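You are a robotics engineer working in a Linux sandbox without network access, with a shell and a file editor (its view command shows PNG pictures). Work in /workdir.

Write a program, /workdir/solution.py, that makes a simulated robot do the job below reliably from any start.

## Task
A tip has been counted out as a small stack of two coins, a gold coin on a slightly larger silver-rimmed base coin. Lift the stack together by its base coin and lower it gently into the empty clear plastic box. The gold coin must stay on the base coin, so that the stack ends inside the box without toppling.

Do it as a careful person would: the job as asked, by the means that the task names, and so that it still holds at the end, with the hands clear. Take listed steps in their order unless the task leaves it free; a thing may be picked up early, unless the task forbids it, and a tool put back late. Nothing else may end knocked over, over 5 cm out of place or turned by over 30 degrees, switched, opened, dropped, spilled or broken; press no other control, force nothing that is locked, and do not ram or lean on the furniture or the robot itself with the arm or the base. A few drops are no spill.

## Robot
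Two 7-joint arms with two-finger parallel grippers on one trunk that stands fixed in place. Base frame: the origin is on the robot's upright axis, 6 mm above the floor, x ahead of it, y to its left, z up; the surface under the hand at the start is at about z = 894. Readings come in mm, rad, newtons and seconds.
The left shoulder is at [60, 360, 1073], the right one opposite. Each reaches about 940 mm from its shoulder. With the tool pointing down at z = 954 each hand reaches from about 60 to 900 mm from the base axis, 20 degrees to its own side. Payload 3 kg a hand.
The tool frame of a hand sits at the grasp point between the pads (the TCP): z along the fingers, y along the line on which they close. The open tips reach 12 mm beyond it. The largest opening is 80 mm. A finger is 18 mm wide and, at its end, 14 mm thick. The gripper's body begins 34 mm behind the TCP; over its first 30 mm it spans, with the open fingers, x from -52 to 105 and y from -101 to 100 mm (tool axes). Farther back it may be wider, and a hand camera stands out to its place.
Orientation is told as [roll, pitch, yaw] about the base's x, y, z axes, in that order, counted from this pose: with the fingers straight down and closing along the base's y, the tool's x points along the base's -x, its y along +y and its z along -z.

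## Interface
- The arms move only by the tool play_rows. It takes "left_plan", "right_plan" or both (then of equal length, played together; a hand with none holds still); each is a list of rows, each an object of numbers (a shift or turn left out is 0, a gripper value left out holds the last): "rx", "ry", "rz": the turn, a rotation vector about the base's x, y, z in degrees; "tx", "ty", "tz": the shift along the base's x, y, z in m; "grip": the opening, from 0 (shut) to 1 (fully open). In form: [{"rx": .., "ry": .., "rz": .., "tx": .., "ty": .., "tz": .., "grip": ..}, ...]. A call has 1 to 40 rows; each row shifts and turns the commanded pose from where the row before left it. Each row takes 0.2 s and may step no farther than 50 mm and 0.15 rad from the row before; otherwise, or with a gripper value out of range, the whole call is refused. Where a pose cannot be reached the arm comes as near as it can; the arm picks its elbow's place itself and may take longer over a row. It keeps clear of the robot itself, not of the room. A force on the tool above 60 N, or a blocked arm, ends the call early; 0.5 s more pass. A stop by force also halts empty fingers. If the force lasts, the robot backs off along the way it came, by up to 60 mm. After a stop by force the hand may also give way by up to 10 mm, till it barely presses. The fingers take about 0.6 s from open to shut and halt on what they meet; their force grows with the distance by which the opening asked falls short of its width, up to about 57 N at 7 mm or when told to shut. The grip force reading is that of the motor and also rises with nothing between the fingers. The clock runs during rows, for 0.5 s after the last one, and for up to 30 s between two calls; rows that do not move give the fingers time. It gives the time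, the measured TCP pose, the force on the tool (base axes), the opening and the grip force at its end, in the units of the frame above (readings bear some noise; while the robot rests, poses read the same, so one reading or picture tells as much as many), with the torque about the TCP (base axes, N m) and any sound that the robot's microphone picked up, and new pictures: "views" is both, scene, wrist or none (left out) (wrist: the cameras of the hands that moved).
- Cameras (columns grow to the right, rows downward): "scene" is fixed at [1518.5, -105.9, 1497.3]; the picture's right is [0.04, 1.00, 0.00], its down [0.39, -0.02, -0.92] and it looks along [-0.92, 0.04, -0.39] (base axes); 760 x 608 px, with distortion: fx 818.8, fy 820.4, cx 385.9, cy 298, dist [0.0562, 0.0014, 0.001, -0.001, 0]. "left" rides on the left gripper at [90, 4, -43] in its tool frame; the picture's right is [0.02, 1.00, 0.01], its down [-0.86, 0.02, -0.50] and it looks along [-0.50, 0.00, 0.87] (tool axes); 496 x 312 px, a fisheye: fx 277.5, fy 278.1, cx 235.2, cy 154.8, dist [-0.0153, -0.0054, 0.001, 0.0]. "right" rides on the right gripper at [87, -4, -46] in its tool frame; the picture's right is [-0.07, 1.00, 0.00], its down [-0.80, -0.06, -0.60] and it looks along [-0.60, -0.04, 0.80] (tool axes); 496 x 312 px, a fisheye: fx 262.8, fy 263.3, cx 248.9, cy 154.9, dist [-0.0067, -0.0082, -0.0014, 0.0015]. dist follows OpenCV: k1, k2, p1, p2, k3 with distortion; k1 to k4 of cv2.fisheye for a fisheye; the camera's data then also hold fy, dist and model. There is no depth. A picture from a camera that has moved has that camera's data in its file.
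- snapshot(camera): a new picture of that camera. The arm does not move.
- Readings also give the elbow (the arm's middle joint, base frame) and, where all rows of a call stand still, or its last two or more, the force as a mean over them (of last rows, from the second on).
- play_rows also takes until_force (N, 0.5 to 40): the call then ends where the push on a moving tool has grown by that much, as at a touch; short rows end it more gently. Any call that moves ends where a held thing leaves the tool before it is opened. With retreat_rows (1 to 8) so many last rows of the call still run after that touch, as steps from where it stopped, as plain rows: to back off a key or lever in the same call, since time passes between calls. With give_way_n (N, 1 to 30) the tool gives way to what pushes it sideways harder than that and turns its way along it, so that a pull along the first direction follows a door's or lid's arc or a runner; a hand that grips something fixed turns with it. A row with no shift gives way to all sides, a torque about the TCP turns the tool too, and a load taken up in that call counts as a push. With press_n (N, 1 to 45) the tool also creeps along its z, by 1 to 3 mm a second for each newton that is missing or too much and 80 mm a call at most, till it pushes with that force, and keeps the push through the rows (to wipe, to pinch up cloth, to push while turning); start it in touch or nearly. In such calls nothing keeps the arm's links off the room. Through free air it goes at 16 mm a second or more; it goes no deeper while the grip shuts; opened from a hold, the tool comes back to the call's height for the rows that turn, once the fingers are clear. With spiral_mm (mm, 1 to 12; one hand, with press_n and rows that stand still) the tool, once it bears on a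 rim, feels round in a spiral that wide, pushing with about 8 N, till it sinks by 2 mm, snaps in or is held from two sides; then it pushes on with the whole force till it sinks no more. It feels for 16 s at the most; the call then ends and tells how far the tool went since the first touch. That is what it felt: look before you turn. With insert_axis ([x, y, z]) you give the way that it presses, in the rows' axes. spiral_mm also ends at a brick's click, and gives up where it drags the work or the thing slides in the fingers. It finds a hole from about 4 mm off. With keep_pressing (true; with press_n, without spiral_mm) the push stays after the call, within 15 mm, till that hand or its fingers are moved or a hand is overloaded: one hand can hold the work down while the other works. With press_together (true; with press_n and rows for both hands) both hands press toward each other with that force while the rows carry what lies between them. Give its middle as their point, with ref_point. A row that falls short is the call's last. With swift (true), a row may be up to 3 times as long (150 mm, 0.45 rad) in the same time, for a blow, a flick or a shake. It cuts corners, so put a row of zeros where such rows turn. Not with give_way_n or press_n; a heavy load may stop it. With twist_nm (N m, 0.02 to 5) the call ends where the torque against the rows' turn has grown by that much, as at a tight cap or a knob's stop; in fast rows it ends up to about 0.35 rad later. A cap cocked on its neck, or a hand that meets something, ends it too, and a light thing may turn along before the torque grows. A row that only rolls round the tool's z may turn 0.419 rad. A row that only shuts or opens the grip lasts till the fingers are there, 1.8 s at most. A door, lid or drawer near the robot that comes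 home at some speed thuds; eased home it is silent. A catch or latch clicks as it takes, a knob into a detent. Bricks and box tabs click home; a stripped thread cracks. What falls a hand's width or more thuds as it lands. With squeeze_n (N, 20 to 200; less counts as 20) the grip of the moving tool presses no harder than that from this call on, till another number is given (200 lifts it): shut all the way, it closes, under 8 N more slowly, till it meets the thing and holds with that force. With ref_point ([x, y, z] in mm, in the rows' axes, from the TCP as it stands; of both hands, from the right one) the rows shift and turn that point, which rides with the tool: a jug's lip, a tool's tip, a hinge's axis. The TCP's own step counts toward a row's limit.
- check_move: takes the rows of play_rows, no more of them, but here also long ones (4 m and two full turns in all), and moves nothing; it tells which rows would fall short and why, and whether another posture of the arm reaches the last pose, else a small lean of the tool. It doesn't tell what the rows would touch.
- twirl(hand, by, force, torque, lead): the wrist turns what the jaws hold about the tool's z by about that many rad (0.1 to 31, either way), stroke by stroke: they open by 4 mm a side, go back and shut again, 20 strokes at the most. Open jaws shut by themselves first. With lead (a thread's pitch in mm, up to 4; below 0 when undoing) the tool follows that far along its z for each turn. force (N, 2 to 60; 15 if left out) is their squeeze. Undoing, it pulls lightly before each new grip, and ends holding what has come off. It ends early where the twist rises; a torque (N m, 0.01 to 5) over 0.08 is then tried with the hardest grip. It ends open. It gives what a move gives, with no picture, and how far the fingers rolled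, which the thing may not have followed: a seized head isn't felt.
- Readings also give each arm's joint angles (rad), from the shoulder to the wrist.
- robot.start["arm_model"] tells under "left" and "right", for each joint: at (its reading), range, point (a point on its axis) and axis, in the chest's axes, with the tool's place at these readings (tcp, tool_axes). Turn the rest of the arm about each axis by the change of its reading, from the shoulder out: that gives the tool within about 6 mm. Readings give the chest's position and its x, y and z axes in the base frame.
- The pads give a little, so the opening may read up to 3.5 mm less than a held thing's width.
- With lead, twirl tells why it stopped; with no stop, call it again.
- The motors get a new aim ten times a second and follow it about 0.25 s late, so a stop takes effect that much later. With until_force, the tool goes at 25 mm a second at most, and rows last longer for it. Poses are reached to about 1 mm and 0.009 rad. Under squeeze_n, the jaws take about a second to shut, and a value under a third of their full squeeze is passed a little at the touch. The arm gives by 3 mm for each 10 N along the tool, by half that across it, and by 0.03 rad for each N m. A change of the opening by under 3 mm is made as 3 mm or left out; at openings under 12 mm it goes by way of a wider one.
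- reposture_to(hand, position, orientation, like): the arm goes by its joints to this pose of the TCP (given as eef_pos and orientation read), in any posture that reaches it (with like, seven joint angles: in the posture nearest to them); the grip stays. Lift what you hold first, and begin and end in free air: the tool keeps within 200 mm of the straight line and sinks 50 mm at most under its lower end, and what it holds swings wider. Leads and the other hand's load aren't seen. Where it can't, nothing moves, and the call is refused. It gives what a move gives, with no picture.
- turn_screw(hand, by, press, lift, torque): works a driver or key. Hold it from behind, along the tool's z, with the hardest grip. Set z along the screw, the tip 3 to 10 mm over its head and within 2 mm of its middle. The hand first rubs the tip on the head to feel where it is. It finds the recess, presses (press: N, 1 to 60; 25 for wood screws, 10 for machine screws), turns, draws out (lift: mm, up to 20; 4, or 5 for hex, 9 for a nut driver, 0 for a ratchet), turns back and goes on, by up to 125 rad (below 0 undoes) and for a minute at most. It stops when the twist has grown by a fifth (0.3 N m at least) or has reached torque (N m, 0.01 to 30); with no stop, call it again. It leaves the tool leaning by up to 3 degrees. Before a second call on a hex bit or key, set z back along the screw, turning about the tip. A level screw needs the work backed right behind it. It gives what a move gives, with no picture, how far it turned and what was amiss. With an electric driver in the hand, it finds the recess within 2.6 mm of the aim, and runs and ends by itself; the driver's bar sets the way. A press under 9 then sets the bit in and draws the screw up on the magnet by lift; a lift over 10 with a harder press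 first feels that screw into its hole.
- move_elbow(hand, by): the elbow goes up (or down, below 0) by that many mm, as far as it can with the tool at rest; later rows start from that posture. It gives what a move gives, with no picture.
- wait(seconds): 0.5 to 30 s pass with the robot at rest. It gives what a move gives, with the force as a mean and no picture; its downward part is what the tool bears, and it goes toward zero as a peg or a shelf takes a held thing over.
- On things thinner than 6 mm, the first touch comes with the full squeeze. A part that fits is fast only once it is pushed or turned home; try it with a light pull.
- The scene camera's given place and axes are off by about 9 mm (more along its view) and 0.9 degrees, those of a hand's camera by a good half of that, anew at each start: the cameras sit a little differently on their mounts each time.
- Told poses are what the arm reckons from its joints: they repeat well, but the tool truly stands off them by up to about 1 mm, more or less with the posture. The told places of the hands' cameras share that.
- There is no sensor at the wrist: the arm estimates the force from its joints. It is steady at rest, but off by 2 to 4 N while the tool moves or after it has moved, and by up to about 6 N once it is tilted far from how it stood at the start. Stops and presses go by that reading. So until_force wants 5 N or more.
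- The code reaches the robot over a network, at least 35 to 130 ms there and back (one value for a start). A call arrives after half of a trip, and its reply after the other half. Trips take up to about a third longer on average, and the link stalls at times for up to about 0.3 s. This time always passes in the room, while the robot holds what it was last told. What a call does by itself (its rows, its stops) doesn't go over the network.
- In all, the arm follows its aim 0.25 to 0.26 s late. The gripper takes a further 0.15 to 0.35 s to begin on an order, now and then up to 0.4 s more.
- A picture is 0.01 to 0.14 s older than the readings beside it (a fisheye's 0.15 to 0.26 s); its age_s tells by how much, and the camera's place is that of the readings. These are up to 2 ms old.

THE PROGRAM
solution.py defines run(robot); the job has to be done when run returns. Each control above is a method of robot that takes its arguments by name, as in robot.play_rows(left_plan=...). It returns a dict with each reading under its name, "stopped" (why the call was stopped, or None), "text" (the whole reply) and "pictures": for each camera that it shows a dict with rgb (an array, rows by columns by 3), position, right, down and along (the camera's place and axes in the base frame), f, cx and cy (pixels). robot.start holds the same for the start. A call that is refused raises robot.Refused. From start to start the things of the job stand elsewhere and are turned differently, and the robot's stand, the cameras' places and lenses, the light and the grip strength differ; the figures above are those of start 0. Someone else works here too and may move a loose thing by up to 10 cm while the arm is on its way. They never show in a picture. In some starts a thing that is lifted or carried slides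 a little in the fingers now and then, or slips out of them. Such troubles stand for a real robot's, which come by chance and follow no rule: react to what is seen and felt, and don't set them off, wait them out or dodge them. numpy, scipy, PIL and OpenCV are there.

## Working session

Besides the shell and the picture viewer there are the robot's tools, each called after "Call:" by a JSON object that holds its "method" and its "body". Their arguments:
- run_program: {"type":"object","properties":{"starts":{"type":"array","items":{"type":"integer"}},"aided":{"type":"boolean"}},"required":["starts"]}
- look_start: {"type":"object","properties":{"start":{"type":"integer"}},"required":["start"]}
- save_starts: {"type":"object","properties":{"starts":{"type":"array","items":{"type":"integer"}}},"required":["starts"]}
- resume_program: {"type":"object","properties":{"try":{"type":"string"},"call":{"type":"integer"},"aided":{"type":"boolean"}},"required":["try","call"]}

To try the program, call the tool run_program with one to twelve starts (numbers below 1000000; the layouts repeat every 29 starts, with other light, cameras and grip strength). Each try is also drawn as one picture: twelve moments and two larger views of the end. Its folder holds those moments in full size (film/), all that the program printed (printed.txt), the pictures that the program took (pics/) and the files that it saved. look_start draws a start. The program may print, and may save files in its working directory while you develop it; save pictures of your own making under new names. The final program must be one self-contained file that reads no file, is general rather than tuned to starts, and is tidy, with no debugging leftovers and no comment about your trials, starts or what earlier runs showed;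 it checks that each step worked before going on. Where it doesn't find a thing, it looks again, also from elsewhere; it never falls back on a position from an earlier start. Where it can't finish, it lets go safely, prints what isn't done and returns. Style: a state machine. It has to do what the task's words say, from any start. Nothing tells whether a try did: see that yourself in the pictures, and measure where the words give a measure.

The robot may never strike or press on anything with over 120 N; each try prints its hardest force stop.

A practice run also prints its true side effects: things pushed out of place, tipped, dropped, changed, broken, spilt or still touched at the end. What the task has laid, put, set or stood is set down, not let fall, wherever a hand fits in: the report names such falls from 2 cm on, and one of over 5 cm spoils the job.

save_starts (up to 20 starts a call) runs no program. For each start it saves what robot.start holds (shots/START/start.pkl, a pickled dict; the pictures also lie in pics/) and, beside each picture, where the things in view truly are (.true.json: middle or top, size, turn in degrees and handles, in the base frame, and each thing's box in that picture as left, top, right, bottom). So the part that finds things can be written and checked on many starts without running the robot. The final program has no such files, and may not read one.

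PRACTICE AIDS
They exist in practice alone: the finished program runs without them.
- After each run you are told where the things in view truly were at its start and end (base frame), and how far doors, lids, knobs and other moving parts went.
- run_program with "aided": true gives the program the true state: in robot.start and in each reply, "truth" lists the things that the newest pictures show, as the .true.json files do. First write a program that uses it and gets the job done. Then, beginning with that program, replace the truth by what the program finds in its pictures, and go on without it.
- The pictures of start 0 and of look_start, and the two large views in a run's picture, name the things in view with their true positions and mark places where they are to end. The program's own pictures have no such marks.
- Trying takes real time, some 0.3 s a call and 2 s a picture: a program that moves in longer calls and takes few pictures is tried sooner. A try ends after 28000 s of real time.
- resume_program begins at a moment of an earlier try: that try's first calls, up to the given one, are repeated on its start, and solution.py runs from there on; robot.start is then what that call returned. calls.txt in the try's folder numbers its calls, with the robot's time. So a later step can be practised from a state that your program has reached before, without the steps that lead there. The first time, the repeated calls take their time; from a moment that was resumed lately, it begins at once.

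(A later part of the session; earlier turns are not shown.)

Call:
{"method": "run_program", "body": {"starts": [5814,5846,5872,5904,5930,5962,5988,6020,6046,6078,6104,6136], "aided": true}}

```text
start 5814: the program crashed; ended at 26 s after 18 calls; force stops 0; side effects: tub coin is still touched; picture: runs/019_start5814/film.png
truly, at the start (base frame, mm): two euro coin middle [692.0, 72.0, 913.0], turned -93.0 degrees; note box middle [653.0, -225.0, 950.0], turned 142.0 degrees; fifty cent coin middle [692.0, 72.0, 916.0], turned -93.0 degrees; receipt pad middle [692.0, 72.0, 909.0], turned -93.0 degrees; plus key middle [808.0, -266.0, 926.0], slid to -0.0 (shut 0.0, open 2.0); ten euro banknote middle [837.0, -335.0, 911.0], its own corners [[773.0, -367.0, 911.0], [900.0, -370.0, 911.0], [901.0, -303.0, 911.0], [774.0, -300.0, 911.0]], 100% lying open; equals key middle [810.0, -238.0, 926.0], slid to -0.0 (shut 0.0, open 2.0); minus key middle [834.0, -268.0, 926.0], slid to -0.0 (shut 0.0, open 2.0); bell button middle [779.0, -721.0, 966.0], slid to -0.0 (shut 0.0, open 5.0); comma key middle [811.0, -210.0, 926.0], slid to -0.0 (shut 0.0, open 2.0); three key middle [836.0, -240.0, 926.0], slid to -0.0 (shut 0.0, open 2.0); pay out key middle [855.0, 90.0, 940.0], slid to -0.0 (shut 0.0, open 2.0)
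truly, at the end (base frame, mm): two euro coin middle [647.0, -175.0, 1011.0], turned -121.0 degrees; note box middle [653.0, -225.0, 950.0], turned 142.0 degrees; fifty cent coin middle [648.0, -174.0, 1014.0], turned -121.0 degrees; player card middle [789.0, -80.0, 954.0], turned -93.0 degrees; zero key middle [813.0, -182.0, 926.0], slid to -0.0 (shut 0.0, open 2.0); comma key middle [811.0, -210.0, 926.0], slid to -0.0 (shut 0.0, open 2.0); equals key middle [810.0, -238.0, 926.0], slid to -0.0 (shut 0.0, open 2.0); plus key middle [808.0, -266.0, 926.0], slid to -0.0 (shut 0.0, open 2.0); player card middle [825.0, -82.0, 954.0], turned -93.0 degrees; one key middle [838.0, -184.0, 926.0], slid to -0.0 (shut 0.0, open 2.0); two key middle [837.0, -212.0, 926.0], slid to -0.0 (shut 0.0, open 2.0); three key middle [836.0, -240.0, 926.0], slid to -0.0 (shut 0.0, open 2.0); minus key middle [834.0, -268.0, 926.0], slid to -0.0 (shut 0.0, open 2.0); four key middle [864.0, -185.0, 926.0], slid to -0.0 (shut 0.0, open 2.0); five key middle [863.0, -213.0, 926.0], slid to -0.0 (shut 0.0, open 2.0); player card middle [861.0, -83.0, 954.0], turned -93.0 degrees
truly, parts that move: plus key slides from 0 (shut) to 2 (open) mm: -0 at the start, -0 to -0 on the way, -0 at the end; equals key slides from 0 (shut) to 2 (open) mm: -0 at the start, -0 to -0 on the way, -0 at the end; minus key slides from 0 (shut) to 2 (open) mm: -0 at the start, -0 to -0 on the way, -0 at the end; bell button slides from 0 (shut) to 5 (open) mm: -0 at the start, -0 to -0 on the way, -0 at the end; comma key slides from 0 (shut) to 2 (open) mm: -0 at the start, -0 to -0 on the way, -0 at the end; three key slides from 0 (shut) to 2 (open) mm: -0 at the start, -0 to -0 on the way, -0 at the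 end; pay out key slides from 0 (shut) to 2 (open) mm: -0 at the start, -0 to -0 on the way, -0 at the end; ok key slides from 0 (shut) to 2 (open) mm: -0 at the start, -0 to -0 on the way, -0 at the end
Traceback (most recent call last):
  File "solution.py", line 91, in run
    x.upd(a.go([*B(),T+48],by(),step=1,until_force=5,views='wrist'))
          ~~~~^^^^^^^^^^^^^^^^^^^^^^^^^^^^^^^^^^^^^^^^^^^^^^^^^^^^^
  File "solution.py", line 26, in go
    return s.play([dict(row) for _ in range(n)]+[{'tx':0.}]*hold,tag=tag+' ->'+str(np.round(p,1)),**k)
           ~~~~~~^^^^^^^^^^^^^^^^^^^^^^^^^^^^^^^^^^^^^^^^^^^^^^^^^^^^^^^^^^^^^^^^^^^^^^^^^^^^^^^^^^^^^
  File "solution.py", line 14, in play
    s.last=s.r.play_rows(**{s.side+'_plan':rows},**k)
           ~~~~~~~~~~~~~^^^^^^^^^^^^^^^^^^^^^^^^^^^^^
Refused: the rows must be a list of 1 to 40 entries

start 5846: the program ran to its end; ended at 42 s after 23 calls; force stops 0; side effects: none; picture: runs/019_start5846/film.png
truly, at the start (base frame, mm): two euro coin middle [658.0, 150.0, 904.0], turned -85.0 degrees; note box middle [565.0, -155.0, 940.0], turned -83.0 degrees; fifty cent coin middle [658.0, 150.0, 906.0], turned -85.0 degrees; receipt pad middle [658.0, 150.0, 899.0], turned -85.0 degrees; plus key middle [796.0, -170.0, 916.0], slid to -0.0 (shut 0.0, open 2.0); equals key middle [795.0, -142.0, 916.0], slid to -0.0 (shut 0.0, open 2.0); player card middle [767.0, 18.0, 944.0], turned -90.0 degrees; minus key middle [822.0, -168.0, 916.0], slid to -0.0 (shut 0.0, open 2.0); comma key middle [793.0, -114.0, 916.0], slid to -0.0 (shut 0.0, open 2.0); three key middle [820.0, -140.0, 916.0], slid to -0.0 (shut 0.0, open 2.0); times key middle [848.0, -166.0, 916.0], slid to -0.0 (shut 0.0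, open 2.0); ten euro banknote middle [856.0, -234.0, 901.0], its own corners [[797.0, -274.0, 901.0], [923.0, -260.0, 901.0], [916.0, -193.0, 901.0], [790.0, -207.0, 901.0]], 100% lying open; zero key middle [791.0, -86.0, 916.0], slid to -0.0 (shut 0.0, open 2.0); two key middle [819.0, -112.0, 916.0], slid to -0.0 (shut 0.0, open 2.0); six key middle [846.0, -138.0, 916.0], slid to -0.0 (shut 0.0, open 2.0); player card middle [803.0, 18.0, 944.0], turned -90.0 degrees
truly, at the end (base frame, mm): two euro coin middle [567.0, -156.0, 901.0], turned -173.0 degrees; note box middle [565.0, -155.0, 940.0], turned -83.0 degrees; mug middle [541.0, 666.0, 941.0], turned 134.0 degrees; tally sheet middle [509.0, 670.0, 900.0], its own corners [[449.0, 738.0, 900.0], [464.0, 591.0, 900.0], [569.0, 602.0, 900.0], [554.0, 749.0, 900.0]], 100% lying open
truly, parts that move: plus key slides from 0 (shut) to 2 (open) mm: -0 at the start, -0 to -0 on the way, -0 at the end; equals key slides from 0 (shut) to 2 (open) mm: -0 at the start, -0 to -0 on the way, -0 at the end; minus key slides from 0 (shut) to 2 (open) mm: -0 at the start, -0 to -0 on the way, -0 at the end; comma key slides from 0 (shut) to 2 (open) mm: -0 at the start, -0 to -0 on the way, -0 at the end; three key slides from 0 (shut) to 2 (open) mm: -0 at the start, -0 to -0 on the way, -0 at the end; times key slides from 0 (shut) to 2 (open) mm: -0 at the start, -0 to -0 on the way, -0 at the end; zero key slides from 0 (shut) to 2 (open) mm: -0 at the start, -0 to -0 on the way, -0 at the end; two key slides from 0 (shut) to 2 (open) mm: -0 at the start, -0 to -0 on the way, -0 at the end
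w24.4 d5.0 z54.9 OFF 6 2.0 tfn

start 5872: the program crashed; ended at 26 s after 18 calls; force stops 0; side effects: tub coin is still touched; picture: runs/019_start5872/film.png
truly, at the start (base frame, mm): two euro coin middle [692.0, 72.0, 913.0], turned -93.0 degrees; note box middle [653.0, -225.0, 950.0], turned 142.0 degrees; fifty cent coin middle [692.0, 72.0, 916.0], turned -93.0 degrees; receipt pad middle [692.0, 72.0, 909.0], turned -93.0 degrees; pay out key middle [855.0, 90.0, 940.0], slid to -0.0 (shut 0.0, open 2.0); player card middle [789.0, -80.0, 954.0], turned -93.0 degrees; ok key middle [853.0, 38.0, 940.0], slid to -0.0 (shut 0.0, open 2.0); player card middle [825.0, -82.0, 954.0], turned -93.0 degrees; plus five key middle [893.0, 88.0, 940.0], slid to -0.0 (shut 0.0, open 2.0); plus ten key middle [890.0, 36.0, 940.0], slid to -0.0 (shut 0.0, open 2.0); player card middle [861.0, -83.0, 954.0], turned -93.0 degrees; card terminal middle [922.0, 61.0, 934.0], turned -93.0 degrees; card rack middle [859.0, -83.0, 919.0], turned -93.0 degrees; player card middle [897.0, -85.0, 954.0], turned -93.0 degrees
truly, at the end (base frame, mm): two euro coin middle [649.0, -173.0, 1013.0], turned -120.0 degrees; note box middle [653.0, -225.0, 950.0], turned 142.0 degrees; fifty cent coin middle [649.0, -173.0, 1015.0], turned -120.0 degrees; player card middle [789.0, -80.0, 954.0], turned -93.0 degrees; zero key middle [813.0, -182.0, 926.0], slid to -0.0 (shut 0.0, open 2.0); comma key middle [811.0, -210.0, 926.0], slid to -0.0 (shut 0.0, open 2.0); equals key middle [810.0, -238.0, 926.0], slid to -0.0 (shut 0.0, open 2.0); plus key middle [808.0, -266.0, 926.0], slid to -0.0 (shut 0.0, open 2.0); player card middle [825.0, -82.0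, 954.0], turned -93.0 degrees; two key middle [837.0, -212.0, 926.0], slid to -0.0 (shut 0.0, open 2.0); three key middle [836.0, -240.0, 926.0], slid to -0.0 (shut 0.0, open 2.0); minus key middle [834.0, -268.0, 926.0], slid to -0.0 (shut 0.0, open 2.0); player card middle [861.0, -83.0, 954.0], turned -93.0 degrees; six key middle [862.0, -241.0, 926.0], slid to -0.0 (shut 0.0, open 2.0); card rack middle [859.0, -83.0, 919.0], turned -93.0 degrees; times key middle [860.0, -269.0, 926.0], slid to -0.0 (shut 0.0, open 2.0)
truly, parts that move: pay out key slides from 0 (shut) to 2 (open) mm: -0 at the start, -0 to -0 on the way, -0 at the end; ok key slides from 0 (shut) to 2 (open) mm: -0 at the start, -0 to -0 on the way, -0 at the end; plus five key slides from 0 (shut) to 2 (open) mm: -0 at the start, -0 to -0 on the way, -0 at the end; plus ten key slides from 0 (shut) to 2 (open) mm: -0 at the start, -0 to -0 on the way, -0 at the end; zero key slides from 0 (shut) to 2 (open) mm: -0 at the start, -0 to -0 on the way, -0 at the end; one key slides from 0 (shut) to 2 (open) mm: -0 at the start, -0 to -0 on the way, -0 at the end; comma key slides from 0 (shut) to 2 (open) mm: -0 at the start, -0 to -0 on the way, -0 at the end; equals key slides from 0 (shut) to 2 (open) mm: -0 at the start, -0 to -0 on the way, -0 at the end
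Traceback (most recent call last):
  File "solution.py", line 91, in run
    x.upd(a.go([*B(),T+48],by(),step=1,until_force=5,views='wrist'))
          ~~~~^^^^^^^^^^^^^^^^^^^^^^^^^^^^^^^^^^^^^^^^^^^^^^^^^^^^^
  File "solution.py", line 26, in go
    return s.play([dict(row) for _ in range(n)]+[{'tx':0.}]*hold,tag=tag+' ->'+str(np.round(p,1)),**k)
           ~~~~~~^^^^^^^^^^^^^^^^^^^^^^^^^^^^^^^^^^^^^^^^^^^^^^^^^^^^^^^^^^^^^^^^^^^^^^^^^^^^^^^^^^^^^
  File "solution.py", line 14, in play
    s.last=s.r.play_rows(**{s.side+'_plan':rows},**k)
           ~~~~~~~~~~~~~^^^^^^^^^^^^^^^^^^^^^^^^^^^^^
Refused: the rows must be a list of 1 to 40 entries

start 5904: the program ran to its end; ended at 38 s after 21 calls; force stops 0; side effects: none; picture: runs/019_start5904/film.png
truly, at the start (base frame, mm): two euro coin middle [658.0, 150.0, 904.0], turned -85.0 degrees; note box middle [565.0, -155.0, 940.0], turned -83.0 degrees; fifty cent coin middle [658.0, 150.0, 906.0], turned -85.0 degrees; receipt pad middle [658.0, 150.0, 899.0], turned -85.0 degrees; pay out key middle [817.0, 190.0, 930.0], slid to -0.0 (shut 0.0, open 2.0); player card middle [767.0, 18.0, 944.0], turned -90.0 degrees; ok key middle [822.0, 138.0, 930.0], slid to -0.0 (shut 0.0, open 2.0); plus five key middle [855.0, 193.0, 930.0], slid to -0.0 (shut 0.0, open 2.0); player card middle [803.0, 18.0, 944.0], turned -90.0 degrees; plus ten key middle [860.0, 141.0, 930.0], slid to -0.0 (shut 0.0, open 2.0); player card middle [839.0, 18.0, 944.0], turned -90.0 degrees
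truly, at the end (base frame, mm): two euro coin middle [569.0, -157.0, 901.0], turned -172.0 degrees; note box middle [565.0, -156.0, 940.0], turned -83.0 degrees; mug middle [541.0, 666.0, 941.0], turned 134.0 degrees; tally sheet middle [509.0, 670.0, 900.0], its own corners [[449.0, 738.0, 900.0], [464.0, 591.0, 900.0], [569.0, 602.0, 900.0], [554.0, 749.0, 900.0]], 100% lying open
truly, parts that move: pay out key slides from 0 (shut) to 2 (open) mm: -0 at the start, -0 to -0 on the way, -0 at the end; ok key slides from 0 (shut) to 2 (open) mm: -0 at the start, -0 to -0 on the way, -0 at the end; plus five key slides from 0 (shut) to 2 (open) mm: -0 at the start, -0 to -0 on the way, -0 at the end; plus ten key slides from 0 (shut) to 2 (open) mm: -0 at the start, -0 to -0 on the way, -0 at the end; zero key slides from 0 (shut) to 2 (open) mm: -0 at the start, -0 to -0 on the way, -0 at the end; one key slides from 0 (shut) to 2 (open) mm: -0 at the start, -0 to -0 on the way, -0 at the end; comma key slides from 0 (shut) to 2 (open) mm: -0 at the start, -0 to -0 on the way, -0 at the end; equals key slides from 0 (shut) to 2 (open) mm: -0 at the start, -0 to -0 on the way, -0 at the end
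w24.6 d4.4 z54.5 OFF 1 2.0 ftn

start 5930: the program crashed; ended at 25 s after 18 calls; force stops 0; side effects: tub coin is still touched; picture: runs/019_start5930/film.png
truly, at the start (base frame, mm): two euro coin middle [692.0, 72.0, 913.0], turned -93.0 degrees; note box middle [653.0, -226.0, 950.0], turned 142.0 degrees; fifty cent coin middle [692.0, 72.0, 916.0], turned -93.0 degrees; receipt pad middle [692.0, 72.0, 909.0], turned -93.0 degrees
truly, at the end (base frame, mm): two euro coin middle [647.0, -173.0, 1014.0], turned -121.0 degrees; note box middle [653.0, -226.0, 950.0], turned 142.0 degrees; fifty cent coin middle [647.0, -173.0, 1016.0], turned -121.0 degrees; player card middle [789.0, -80.0, 954.0], turned -93.0 degrees; zero key middle [812.0, -183.0, 926.0], slid to -0.0 (shut 0.0, open 2.0); comma key middle [811.0, -211.0, 926.0], slid to -0.0 (shut 0.0, open 2.0); equals key middle [810.0, -239.0, 926.0], slid to -0.0 (shut 0.0, open 2.0); plus key middle [808.0, -267.0, 926.0], slid to -0.0 (shut 0.0, open 2.0); player card middle [825.0, -82.0, 954.0], turned -93.0 degrees; one key middle [838.0, -184.0, 926.0], slid to -0.0 (shut 0.0, open 2.0); two key middle [837.0, -212.0, 926.0], slid to -0.0 (shut 0.0, open 2.0); three key middle [836.0, -240.0, 926.0], slid to -0.0 (shut 0.0, open 2.0); minus key middle [834.0, -268.0, 926.0], slid to -0.0 (shut 0.0, open 2.0); four key middle [864.0, -185.0, 926.0], slid to -0.0 (shut 0.0, open 2.0); five key middle [863.0, -213.0, 926.0], slid to -0.0 (shut 0.0, open 2.0); player card middle [861.0, -84.0, 954.0], turned -93.0 degrees
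truly, parts that move: pay out key slides from 0 (shut) to 2 (open) mm: -0 at the start, -0 to -0 on the way, -0 at the end; ok key slides from 0 (shut) to 2 (open) mm: -0 at the start, -0 to -0 on the way, -0 at the end; plus five key slides from 0 (shut) to 2 (open) mm: -0 at the start, -0 to -0 on the way, -0 at the end; plus ten key slides from 0 (shut) to 2 (open) mm: -0 at the start, -0 to -0 on the way, -0 at the end; zero key slides from 0 (shut) to 2 (open) mm: -0 at the start, -0 to -0 on the way, -0 at the end; one key slides from 0 (shut) to 2 (open) mm: -0 at the start, -0 to -0 on the way, -0 at the end; comma key slides from 0 (shut) to 2 (open) mm: -0 at the start, -0 to -0 on the way, -0 at the end; equals key slides from 0 (shut) to 2 (open) mm: -0 at the start, -0 to -0 on the way, -0 at the end
Traceback (most recent call last):
  File "solution.py", line 91, in run
    x.upd(a.go([*B(),T+48],by(),step=1,until_force=5,views='wrist'))
          ~~~~^^^^^^^^^^^^^^^^^^^^^^^^^^^^^^^^^^^^^^^^^^^^^^^^^^^^^
  File "solution.py", line 26, in go
    return s.play([dict(row) for _ in range(n)]+[{'tx':0.}]*hold,tag=tag+' ->'+str(np.round(p,1)),**k)
           ~~~~~~^^^^^^^^^^^^^^^^^^^^^^^^^^^^^^^^^^^^^^^^^^^^^^^^^^^^^^^^^^^^^^^^^^^^^^^^^^^^^^^^^^^^^
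  File "solution.py", line 14, in play
    s.last=s.r.play_rows(**{s.side+'_plan':rows},**k)
           ~~~~~~~~~~~~~^^^^^^^^^^^^^^^^^^^^^^^^^^^^^
Refused: the rows must be a list of 1 to 40 entries

start 5962: the program ran to its end; ended at 37 s after 21 calls; force stops 0; side effects: none; picture: runs/019_start5962/film.png
truly, at the start (base frame, mm): two euro coin middle [658.0, 150.0, 904.0], turned -85.0 degrees; note box middle [565.0, -155.0, 940.0], turned -83.0 degrees; fifty cent coin middle [658.0, 150.0, 906.0], turned -85.0 degrees; receipt pad middle [658.0, 150.0, 899.0], turned -85.0 degrees; pay out key middle [817.0, 190.0, 930.0], slid to -0.0 (shut 0.0, open 2.0); player card middle [767.0, 18.0, 944.0], turned -90.0 degrees; ok key middle [822.0, 138.0, 930.0], slid to -0.0 (shut 0.0, open 2.0); player card middle [803.0, 18.0, 944.0], turned -90.0 degrees; plus five key middle [855.0, 193.0, 930.0], slid to -0.0 (shut 0.0, open 2.0); plus ten key middle [860.0, 141.0, 930.0], slid to -0.0 (shut 0.0, open 2.0); player card middle [839.0, 18.0, 944.0], turned -90.0 degrees; player card middle [875.0, 18.0, 944.0], turned -90.0 degrees; card rack middle [837.0, 18.0, 909.0], turned -90.0 degrees; card terminal middle [887.0, 169.0, 924.0], turned -85.0 degrees; player card middle [911.0, 18.0, 944.0], turned -90.0 degrees; zero key middle [791.0, -86.0, 916.0], slid to -0.0 (shut 0.0, open 2.0)
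truly, at the end (base frame, mm): two euro coin middle [569.0, -158.0, 901.0], turned -172.0 degrees; note box middle [565.0, -155.0, 940.0], turned -83.0 degrees; mug middle [541.0, 666.0, 941.0], turned 134.0 degrees; tally sheet middle [509.0, 670.0, 900.0], its own corners [[449.0, 738.0, 900.0], [464.0, 591.0, 900.0], [569.0, 602.0, 900.0], [554.0, 749.0, 900.0]], 100% lying open
truly, parts that move: pay out key slides from 0 (shut) to 2 (open) mm: -0 at the start, -0 to -0 on the way, -0 at the end; ok key slides from 0 (shut) to 2 (open) mm: -0 at the start, -0 to -0 on the way, -0 at the end; plus five key slides from 0 (shut) to 2 (open) mm: -0 at the start, -0 to -0 on the way, -0 at the end; plus ten key slides from 0 (shut) to 2 (open) mm: -0 at the start, -0 to -0 on the way, -0 at the end; zero key slides from 0 (shut) to 2 (open) mm: -0 at the start, -0 to -0 on the way, -0 at the end; one key slides from 0 (shut) to 2 (open) mm: -0 at the start, -0 to -0 on the way, -0 at the end; comma key slides from 0 (shut) to 2 (open) mm: -0 at the start, -0 to -0 on the way, -0 at the end; equals key slides from 0 (shut) to 2 (open) mm: -0 at the start, -0 to -0 on the way, -0 at the end
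w24.6 d6.0 z53.9 OFF 4 2.0 tnf

start 5988: the program crashed; ended at 25 s after 18 calls; force stops 0; side effects: tub coin is still touched; picture: runs/019_start5988/film.png
truly, at the start (base frame, mm): two euro coin middle [692.0, 72.0, 913.0], turned -93.0 degrees; note box middle [653.0, -225.0, 950.0], turned 142.0 degrees; fifty cent coin middle [692.0, 72.0, 916.0], turned -93.0 degrees; receipt pad middle [692.0, 72.0, 909.0], turned -93.0 degrees; plus key middle [808.0, -266.0, 926.0], slid to -0.0 (shut 0.0, open 2.0)
truly, at the end (base frame, mm): two euro coin middle [648.0, -174.0, 1012.0], turned -121.0 degrees; note box middle [653.0, -225.0, 950.0], turned 142.0 degrees; fifty cent coin middle [649.0, -174.0, 1014.0], turned -121.0 degrees; player card middle [789.0, -80.0, 954.0], turned -93.0 degrees; zero key middle [813.0, -182.0, 926.0], slid to -0.0 (shut 0.0, open 2.0); comma key middle [811.0, -210.0, 926.0], slid to -0.0 (shut 0.0, open 2.0); equals key middle [810.0, -238.0, 926.0], slid to -0.0 (shut 0.0, open 2.0); plus key middle [808.0, -266.0, 926.0], slid to -0.0 (shut 0.0, open 2.0); player card middle [825.0, -82.0, 954.0], turned -93.0 degrees; one key middle [838.0, -184.0, 926.0], slid to -0.0 (shut 0.0, open 2.0); two key middle [837.0, -212.0, 926.0], slid to -0.0 (shut 0.0, open 2.0); three key middle [836.0, -240.0, 926.0], slid to -0.0 (shut 0.0, open 2.0); minus key middle [834.0, -268.0, 926.0], slid to -0.0 (shut 0.0, open 2.0); four key middle [864.0, -185.0, 926.0], slid to -0.0 (shut 0.0, open 2.0); five key middle [863.0, -213.0, 926.0], slid to -0.0 (shut 0.0, open 2.0); player card middle [861.0, -83.0, 954.0], turned -93.0 degrees
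truly, parts that move: plus key slides from 0 (shut) to 2 (open) mm: -0 at the start, -0 to -0 on the way, -0 at the end; ok key slides from 0 (shut) to 2 (open) mm: -0 at the start, -0 to -0 on the way, -0 at the end; pay out key slides from 0 (shut) to 2 (open) mm: -0 at the start, -0 to -0 on the way, -0 at the end; plus ten key slides from 0 (shut) to 2 (open) mm: -0 at the start, -0 to -0 on the way, -0 at the end; plus five key slides from 0 (shut) to 2 (open) mm: -0 at the start, -0 to -0 on the way, -0 at the end; zero key slides from 0 (shut) to 2 (open) mm: -0 at the start, -0 to -0 on the way, -0 at the end; one key slides from 0 (shut) to 2 (open) mm: -0 at the start, -0 to -0 on the way, -0 at the end; comma key slides from 0 (shut) to 2 (open) mm: -0 at the start, -0 to -0 on the way, -0 at the end
Traceback (most recent call last):
  File "solution.py", line 91, in run
    x.upd(a.go([*B(),T+48],by(),step=1,until_force=5,views='wrist'))
          ~~~~^^^^^^^^^^^^^^^^^^^^^^^^^^^^^^^^^^^^^^^^^^^^^^^^^^^^^
  File "solution.py", line 26, in go
    return s.play([dict(row) for _ in range(n)]+[{'tx':0.}]*hold,tag=tag+' ->'+str(np.round(p,1)),**k)
           ~~~~~~^^^^^^^^^^^^^^^^^^^^^^^^^^^^^^^^^^^^^^^^^^^^^^^^^^^^^^^^^^^^^^^^^^^^^^^^^^^^^^^^^^^^^
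  File "solution.py", line 14, in play
    s.last=s.r.play_rows(**{s.side+'_plan':rows},**k)
           ~~~~~~~~~~~~~^^^^^^^^^^^^^^^^^^^^^^^^^^^^^
Refused: the rows must be a list of 1 to 40 entries

start 6020: the program ran to its end; ended at 38 s after 21 calls; force stops 0; side effects: none; picture: runs/019_start6020/film.png
truly, at the start (base frame, mm): two euro coin middle [658.0, 150.0, 904.0], turned -85.0 degrees; note box middle [565.0, -155.0, 940.0], turned -83.0 degrees; fifty cent coin middle [658.0, 150.0, 906.0], turned -85.0 degrees; receipt pad middle [658.0, 150.0, 899.0], turned -85.0 degrees; pay out key middle [817.0, 190.0, 930.0], slid to -0.0 (shut 0.0, open 2.0); player card middle [767.0, 18.0, 944.0], turned -90.0 degrees; ok key middle [822.0, 138.0, 930.0], slid to -0.0 (shut 0.0, open 2.0); plus key middle [796.0, -169.0, 916.0], slid to -0.0 (shut 0.0, open 2.0); plus five key middle [855.0, 193.0, 930.0], slid to -0.0 (shut 0.0, open 2.0); player card middle [803.0, 18.0, 944.0], turned -90.0 degrees; equals key middle [795.0, -142.0, 916.0], slid to -0.0 (shut 0.0, open 2.0); comma key middle [793.0, -114.0, 916.0], slid to -0.0 (shut 0.0, open 2.0); plus ten key middle [860.0, 141.0, 930.0], slid to -0.0 (shut 0.0, open 2.0); minus key middle [822.0, -168.0, 916.0], slid to -0.0 (shut 0.0, open 2.0); zero key middle [791.0, -86.0, 916.0], slid to -0.0 (shut 0.0, open 2.0); three key middle [820.0, -140.0, 916.0], slid to -0.0 (shut 0.0, open 2.0)
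truly, at the end (base frame, mm): two euro coin middle [568.0, -158.0, 901.0], turned -159.0 degrees; note box middle [565.0, -155.0, 940.0], turned -83.0 degrees; mug middle [541.0, 666.0, 941.0], turned 134.0 degrees; tally sheet middle [509.0, 670.0, 900.0], its own corners [[449.0, 738.0, 900.0], [464.0, 591.0, 900.0], [569.0, 602.0, 900.0], [554.0, 749.0, 900.0]], 100% lying open
truly, parts that move: pay out key slides from 0 (shut) to 2 (open) mm: -0 at the start, -0 to -0 on the way, -0 at the end; ok key slides from 0 (shut) to 2 (open) mm: -0 at the start, -0 to -0 on the way, -0 at the end; plus key slides from 0 (shut) to 2 (open) mm: -0 at the start, -0 to -0 on the way, -0 at the end; plus five key slides from 0 (shut) to 2 (open) mm: -0 at the start, -0 to -0 on the way, -0 at the end; equals key slides from 0 (shut) to 2 (open) mm: -0 at the start, -0 to -0 on the way, -0 at the end; comma key slides from 0 (shut) to 2 (open) mm: -0 at the start, -0 to -0 on the way, -0 at the end; plus ten key slides from 0 (shut) to 2 (open) mm: -0 at the start, -0 to -0 on the way, -0 at the end; minus key slides from 0 (shut) to 2 (open) mm: -0 at the start, -0 to -0 on the way, -0 at the end
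w24.4 d5.5 z54.4 OFF 1 2.0 ftn

start 6046: the program crashed; ended at 26 s after 18 calls; force stops 0; side effects: tub coin is still touched; tub coin is still touched; picture: runs/019_start6046/film.png
truly, at the start (base frame, mm): two euro coin middle [692.0, 72.0, 913.0], turned -93.0 degrees; note box middle [653.0, -225.0, 950.0], turned 142.0 degrees; fifty cent coin middle [692.0, 72.0, 916.0], turned -93.0 degrees; receipt pad middle [692.0, 72.0, 909.0], turned -93.0 degrees; player card middle [789.0, -80.0, 954.0], turned -93.0 degrees; plus key middle [808.0, -266.0, 926.0], slid to -0.0 (shut 0.0, open 2.0); equals key middle [810.0, -238.0, 926.0], slid to -0.0 (shut 0.0, open 2.0); minus key middle [834.0, -268.0, 926.0], slid to -0.0 (shut 0.0, open 2.0); pay out key middle [855.0, 90.0, 940.0], slid to -0.0 (shut 0.0, open 2.0); ten euro banknote middle [837.0, -335.0, 911.0], its own corners [[773.0, -367.0, 911.0], [900.0, -370.0, 911.0], [901.0, -303.0, 911.0], [774.0, -300.0, 911.0]], 100% lying open; comma key middle [811.0, -210.0, 926.0], slid to -0.0 (shut 0.0, open 2.0); ok key middle [853.0, 38.0, 940.0], slid to -0.0 (shut 0.0, open 2.0); player card middle [825.0, -82.0, 954.0], turned -93.0 degrees
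truly, at the end (base frame, mm): two euro coin middle [645.0, -173.0, 1006.0], turned -125.0 degrees; note box middle [653.0, -225.0, 950.0], turned 142.0 degrees; fifty cent coin middle [645.0, -173.0, 1009.0], turned -125.0 degrees; player card middle [789.0, -80.0, 954.0], turned -93.0 degrees; comma key middle [811.0, -210.0, 926.0], slid to -0.0 (shut 0.0, open 2.0); equals key middle [810.0, -238.0, 926.0], slid to -0.0 (shut 0.0, open 2.0); plus key middle [808.0, -266.0, 926.0], slid to -0.0 (shut 0.0, open 2.0); player card middle [825.0, -82.0, 954.0], turned -93.0 degrees; two key middle [837.0, -212.0, 926.0], slid to -0.0 (shut 0.0, open 2.0); three key middle [836.0, -240.0, 926.0], slid to -0.0 (shut 0.0, open 2.0); minus key middle [834.0, -268.0, 926.0], slid to -0.0 (shut 0.0, open 2.0); five key middle [863.0, -213.0, 926.0], slid to -0.0 (shut 0.0, open 2.0); player card middle [861.0, -83.0, 954.0], turned -93.0 degrees; six key middle [862.0, -241.0, 926.0], slid to -0.0 (shut 0.0, open 2.0); card rack middle [859.0, -83.0, 919.0], turned -93.0 degrees; times key middle [860.0, -269.0, 926.0], slid to -0.0 (shut 0.0, open 2.0)
truly, parts that move: plus key slides from 0 (shut) to 2 (open) mm: -0 at the start, -0 to -0 on the way, -0 at the end; equals key slides from 0 (shut) to 2 (open) mm: -0 at the start, -0 to -0 on the way, -0 at the end; minus key slides from 0 (shut) to 2 (open) mm: -0 at the start, -0 to -0 on the way, -0 at the end; pay out key slides from 0 (shut) to 2 (open) mm: -0 at the start, -0 to -0 on the way, -0 at the end; comma key slides from 0 (shut) to 2 (open) mm: -0 at the start, -0 to -0 on the way, -0 at the end; ok key slides from 0 (shut) to 2 (open) mm: -0 at the start, -0 to -0 on the way, -0 at the end; plus five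 key slides from 0 (shut) to 2 (open) mm: -0 at the start, -0 to -0 on the way, -0 at the end; plus ten key slides from 0 (shut) to 2 (open) mm: -0 at the start, -0 to -0 on the way, -0 at the end
Traceback (most recent call last):
  File "solution.py", line 91, in run
    x.upd(a.go([*B(),T+48],by(),step=1,until_force=5,views='wrist'))
          ~~~~^^^^^^^^^^^^^^^^^^^^^^^^^^^^^^^^^^^^^^^^^^^^^^^^^^^^^
  File "solution.py", line 26, in go
    return s.play([dict(row) for _ in range(n)]+[{'tx':0.}]*hold,tag=tag+' ->'+str(np.round(p,1)),**k)
           ~~~~~~^^^^^^^^^^^^^^^^^^^^^^^^^^^^^^^^^^^^^^^^^^^^^^^^^^^^^^^^^^^^^^^^^^^^^^^^^^^^^^^^^^^^^
  File "solution.py", line 14, in play
    s.last=s.r.play_rows(**{s.side+'_plan':rows},**k)
           ~~~~~~~~~~~~~^^^^^^^^^^^^^^^^^^^^^^^^^^^^^
Refused: the rows must be a list of 1 to 40 entries

start 6078: the program ran to its end; ended at 38 s after 21 calls; force stops 0; side effects: none; picture: runs/019_start6078/film.png
truly, at the start (base frame, mm): two euro coin middle [658.0, 150.0, 904.0], turned -85.0 degrees; note box middle [565.0, -155.0, 940.0], turned -83.0 degrees; fifty cent coin middle [658.0, 150.0, 906.0], turned -85.0 degrees; receipt pad middle [658.0, 150.0, 899.0], turned -85.0 degrees; player card middle [767.0, 18.0, 944.0], turned -90.0 degrees; pay out key middle [817.0, 190.0, 930.0], slid to -0.0 (shut 0.0, open 2.0); ok key middle [822.0, 138.0, 930.0], slid to -0.0 (shut 0.0, open 2.0); player card middle [803.0, 18.0, 944.0], turned -90.0 degrees; plus five key middle [855.0, 193.0, 930.0], slid to -0.0 (shut 0.0, open 2.0); player card middle [839.0, 18.0, 944.0], turned -90.0 degrees; plus ten key middle [860.0, 141.0, 930.0], slid to -0.0 (shut 0.0, open 2.0); player card middle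 [875.0, 18.0, 944.0], turned -90.0 degrees; card rack middle [837.0, 18.0, 909.0], turned -90.0 degrees; card terminal middle [887.0, 169.0, 924.0], turned -85.0 degrees; plus key middle [796.0, -170.0, 916.0], slid to -0.0 (shut 0.0, open 2.0); zero key middle [791.0, -86.0, 916.0], slid to -0.0 (shut 0.0, open 2.0)
truly, at the end (base frame, mm): two euro coin middle [572.0, -156.0, 901.0], turned -174.0 degrees; note box middle [564.0, -155.0, 940.0], turned -83.0 degrees; mug middle [541.0, 666.0, 941.0], turned 134.0 degrees; tally sheet middle [509.0, 670.0, 900.0], its own corners [[449.0, 738.0, 900.0], [464.0, 591.0, 900.0], [569.0, 602.0, 900.0], [554.0, 749.0, 900.0]], 100% lying open
truly, parts that move: pay out key slides from 0 (shut) to 2 (open) mm: -0 at the start, -0 to -0 on the way, -0 at the end; ok key slides from 0 (shut) to 2 (open) mm: -0 at the start, -0 to -0 on the way, -0 at the end; plus five key slides from 0 (shut) to 2 (open) mm: -0 at the start, -0 to -0 on the way, -0 at the end; plus ten key slides from 0 (shut) to 2 (open) mm: -0 at the start, -0 to -0 on the way, -0 at the end; plus key slides from 0 (shut) to 2 (open) mm: -0 at the start, -0 to -0 on the way, -0 at the end; zero key slides from 0 (shut) to 2 (open) mm: -0 at the start, -0 to -0 on the way, -0 at the end; one key slides from 0 (shut) to 2 (open) mm: -0 at the start, -0 to -0 on the way, -0 at the end; comma key slides from 0 (shut) to 2 (open) mm: -0 at the start, -0 to -0 on the way, -0 at the end
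w24.4 d5.5 z54.4 OFF 9 2.0 nft

start 6104: the program crashed; ended at 26 s after 18 calls; force stops 0; side effects: tub coin is still touched; tub coin is still touched; picture: runs/019_start6104/film.png
truly, at the start (base frame, mm): two euro coin middle [692.0, 72.0, 913.0], turned -93.0 degrees; note box middle [653.0, -226.0, 950.0], turned 142.0 degrees; fifty cent coin middle [692.0, 72.0, 916.0], turned -93.0 degrees
truly, at the end (base frame, mm): two euro coin middle [648.0, -174.0, 1011.0], turned -121.0 degrees; note box middle [653.0, -226.0, 950.0], turned 142.0 degrees; fifty cent coin middle [649.0, -174.0, 1014.0], turned -121.0 degrees; player card middle [789.0, -80.0, 954.0], turned -93.0 degrees; zero key middle [812.0, -183.0, 926.0], slid to -0.0 (shut 0.0, open 2.0); comma key middle [811.0, -211.0, 926.0], slid to -0.0 (shut 0.0, open 2.0); equals key middle [810.0, -239.0, 926.0], slid to -0.0 (shut 0.0, open 2.0); plus key middle [808.0, -267.0, 926.0], slid to -0.0 (shut 0.0, open 2.0); player card middle [825.0, -82.0, 954.0], turned -93.0 degrees; one key middle [838.0, -184.0, 926.0], slid to -0.0 (shut 0.0, open 2.0); two key middle [837.0, -212.0, 926.0], slid to -0.0 (shut 0.0, open 2.0); three key middle [836.0, -240.0, 926.0], slid to -0.0 (shut 0.0, open 2.0); minus key middle [834.0, -268.0, 926.0], slid to -0.0 (shut 0.0, open 2.0); player card middle [861.0, -84.0, 954.0], turned -93.0 degrees; six key middle [862.0, -241.0, 926.0], slid to -0.0 (shut 0.0, open 2.0); times key middle [860.0, -269.0, 926.0], slid to -0.0 (shut 0.0, open 2.0)
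truly, parts that move: pay out key slides from 0 (shut) to 2 (open) mm: -0 at the start, -0 to -0 on the way, -0 at the end; ok key slides from 0 (shut) to 2 (open) mm: -0 at the start, -0 to -0 on the way, -0 at the end; plus five key slides from 0 (shut) to 2 (open) mm: -0 at the start, -0 to -0 on the way, -0 at the end; plus ten key slides from 0 (shut) to 2 (open) mm: -0 at the start, -0 to -0 on the way, -0 at the end; zero key slides from 0 (shut) to 2 (open) mm: -0 at the start, -0 to -0 on the way, -0 at the end; one key slides from 0 (shut) to 2 (open) mm: -0 at the start, -0 to -0 on the way, -0 at the end; comma key slides from 0 (shut) to 2 (open) mm: -0 at the start, -0 to -0 on the way, -0 at the end; equals key slides from 0 (shut) to 2 (open) mm: -0 at the start, -0 to -0 on the way, -0 at the end
Traceback (most recent call last):
  File "solution.py", line 91, in run
    x.upd(a.go([*B(),T+48],by(),step=1,until_force=5,views='wrist'))
          ~~~~^^^^^^^^^^^^^^^^^^^^^^^^^^^^^^^^^^^^^^^^^^^^^^^^^^^^^
  File "solution.py", line 26, in go
    return s.play([dict(row) for _ in range(n)]+[{'tx':0.}]*hold,tag=tag+' ->'+str(np.round(p,1)),**k)
           ~~~~~~^^^^^^^^^^^^^^^^^^^^^^^^^^^^^^^^^^^^^^^^^^^^^^^^^^^^^^^^^^^^^^^^^^^^^^^^^^^^^^^^^^^^^
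  File "solution.py", line 14, in play
    s.last=s.r.play_rows(**{s.side+'_plan':rows},**k)
           ~~~~~~~~~~~~~^^^^^^^^^^^^^^^^^^^^^^^^^^^^^
Refused: the rows must be a list of 1 to 40 entries

start 6136: the program ran to its end; ended at 38 s after 21 calls; force stops 0; side effects: none; picture: runs/019_start6136/film.png
truly, at the start (base frame, mm): two euro coin middle [658.0, 150.0, 904.0], turned -85.0 degrees; note box middle [565.0, -155.0, 940.0], turned -83.0 degrees; fifty cent coin middle [658.0, 150.0, 906.0], turned -85.0 degrees; receipt pad middle [658.0, 150.0, 899.0], turned -85.0 degrees; plus key middle [796.0, -170.0, 916.0], slid to -0.0 (shut 0.0, open 2.0); equals key middle [795.0, -142.0, 916.0], slid to -0.0 (shut 0.0, open 2.0); player card middle [767.0, 18.0, 944.0], turned -90.0 degrees; minus key middle [822.0, -168.0, 916.0], slid to -0.0 (shut 0.0, open 2.0); comma key middle [793.0, -114.0, 916.0], slid to -0.0 (shut 0.0, open 2.0)
truly, at the end (base frame, mm): two euro coin middle [570.0, -156.0, 901.0], turned -175.0 degrees; note box middle [565.0, -155.0, 940.0], turned -83.0 degrees; mug middle [541.0, 666.0, 941.0], turned 134.0 degrees; tally sheet middle [509.0, 670.0, 900.0], its own corners [[449.0, 738.0, 900.0], [464.0, 591.0, 900.0], [569.0, 602.0, 900.0], [554.0, 749.0, 900.0]], 100% lying open
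truly, parts that move: plus key slides from 0 (shut) to 2 (open) mm: -0 at the start, -0 to -0 on the way, -0 at the end; equals key slides from 0 (shut) to 2 (open) mm: -0 at the start, -0 to -0 on the way, -0 at the end; minus key slides from 0 (shut) to 2 (open) mm: -0 at the start, -0 to -0 on the way, -0 at the end; comma key slides from 0 (shut) to 2 (open) mm: -0 at the start, -0 to -0 on the way, -0 at the end; pay out key slides from 0 (shut) to 2 (open) mm: -0 at the start, -0 to -0 on the way, -0 at the end; ok key slides from 0 (shut) to 2 (open) mm: -0 at the start, -0 to -0 on the way, -0 at the end; plus five key slides from 0 (shut) to 2 (open) mm: -0 at the start, -0 to -0 on the way, -0 at the end; plus ten key slides from 0 (shut) to 2 (open) mm: -0 at the start, -0 to -0 on the way, -0 at the end
w24.4 d5.2 z54.7 OFF 5 2.0 fnt
```

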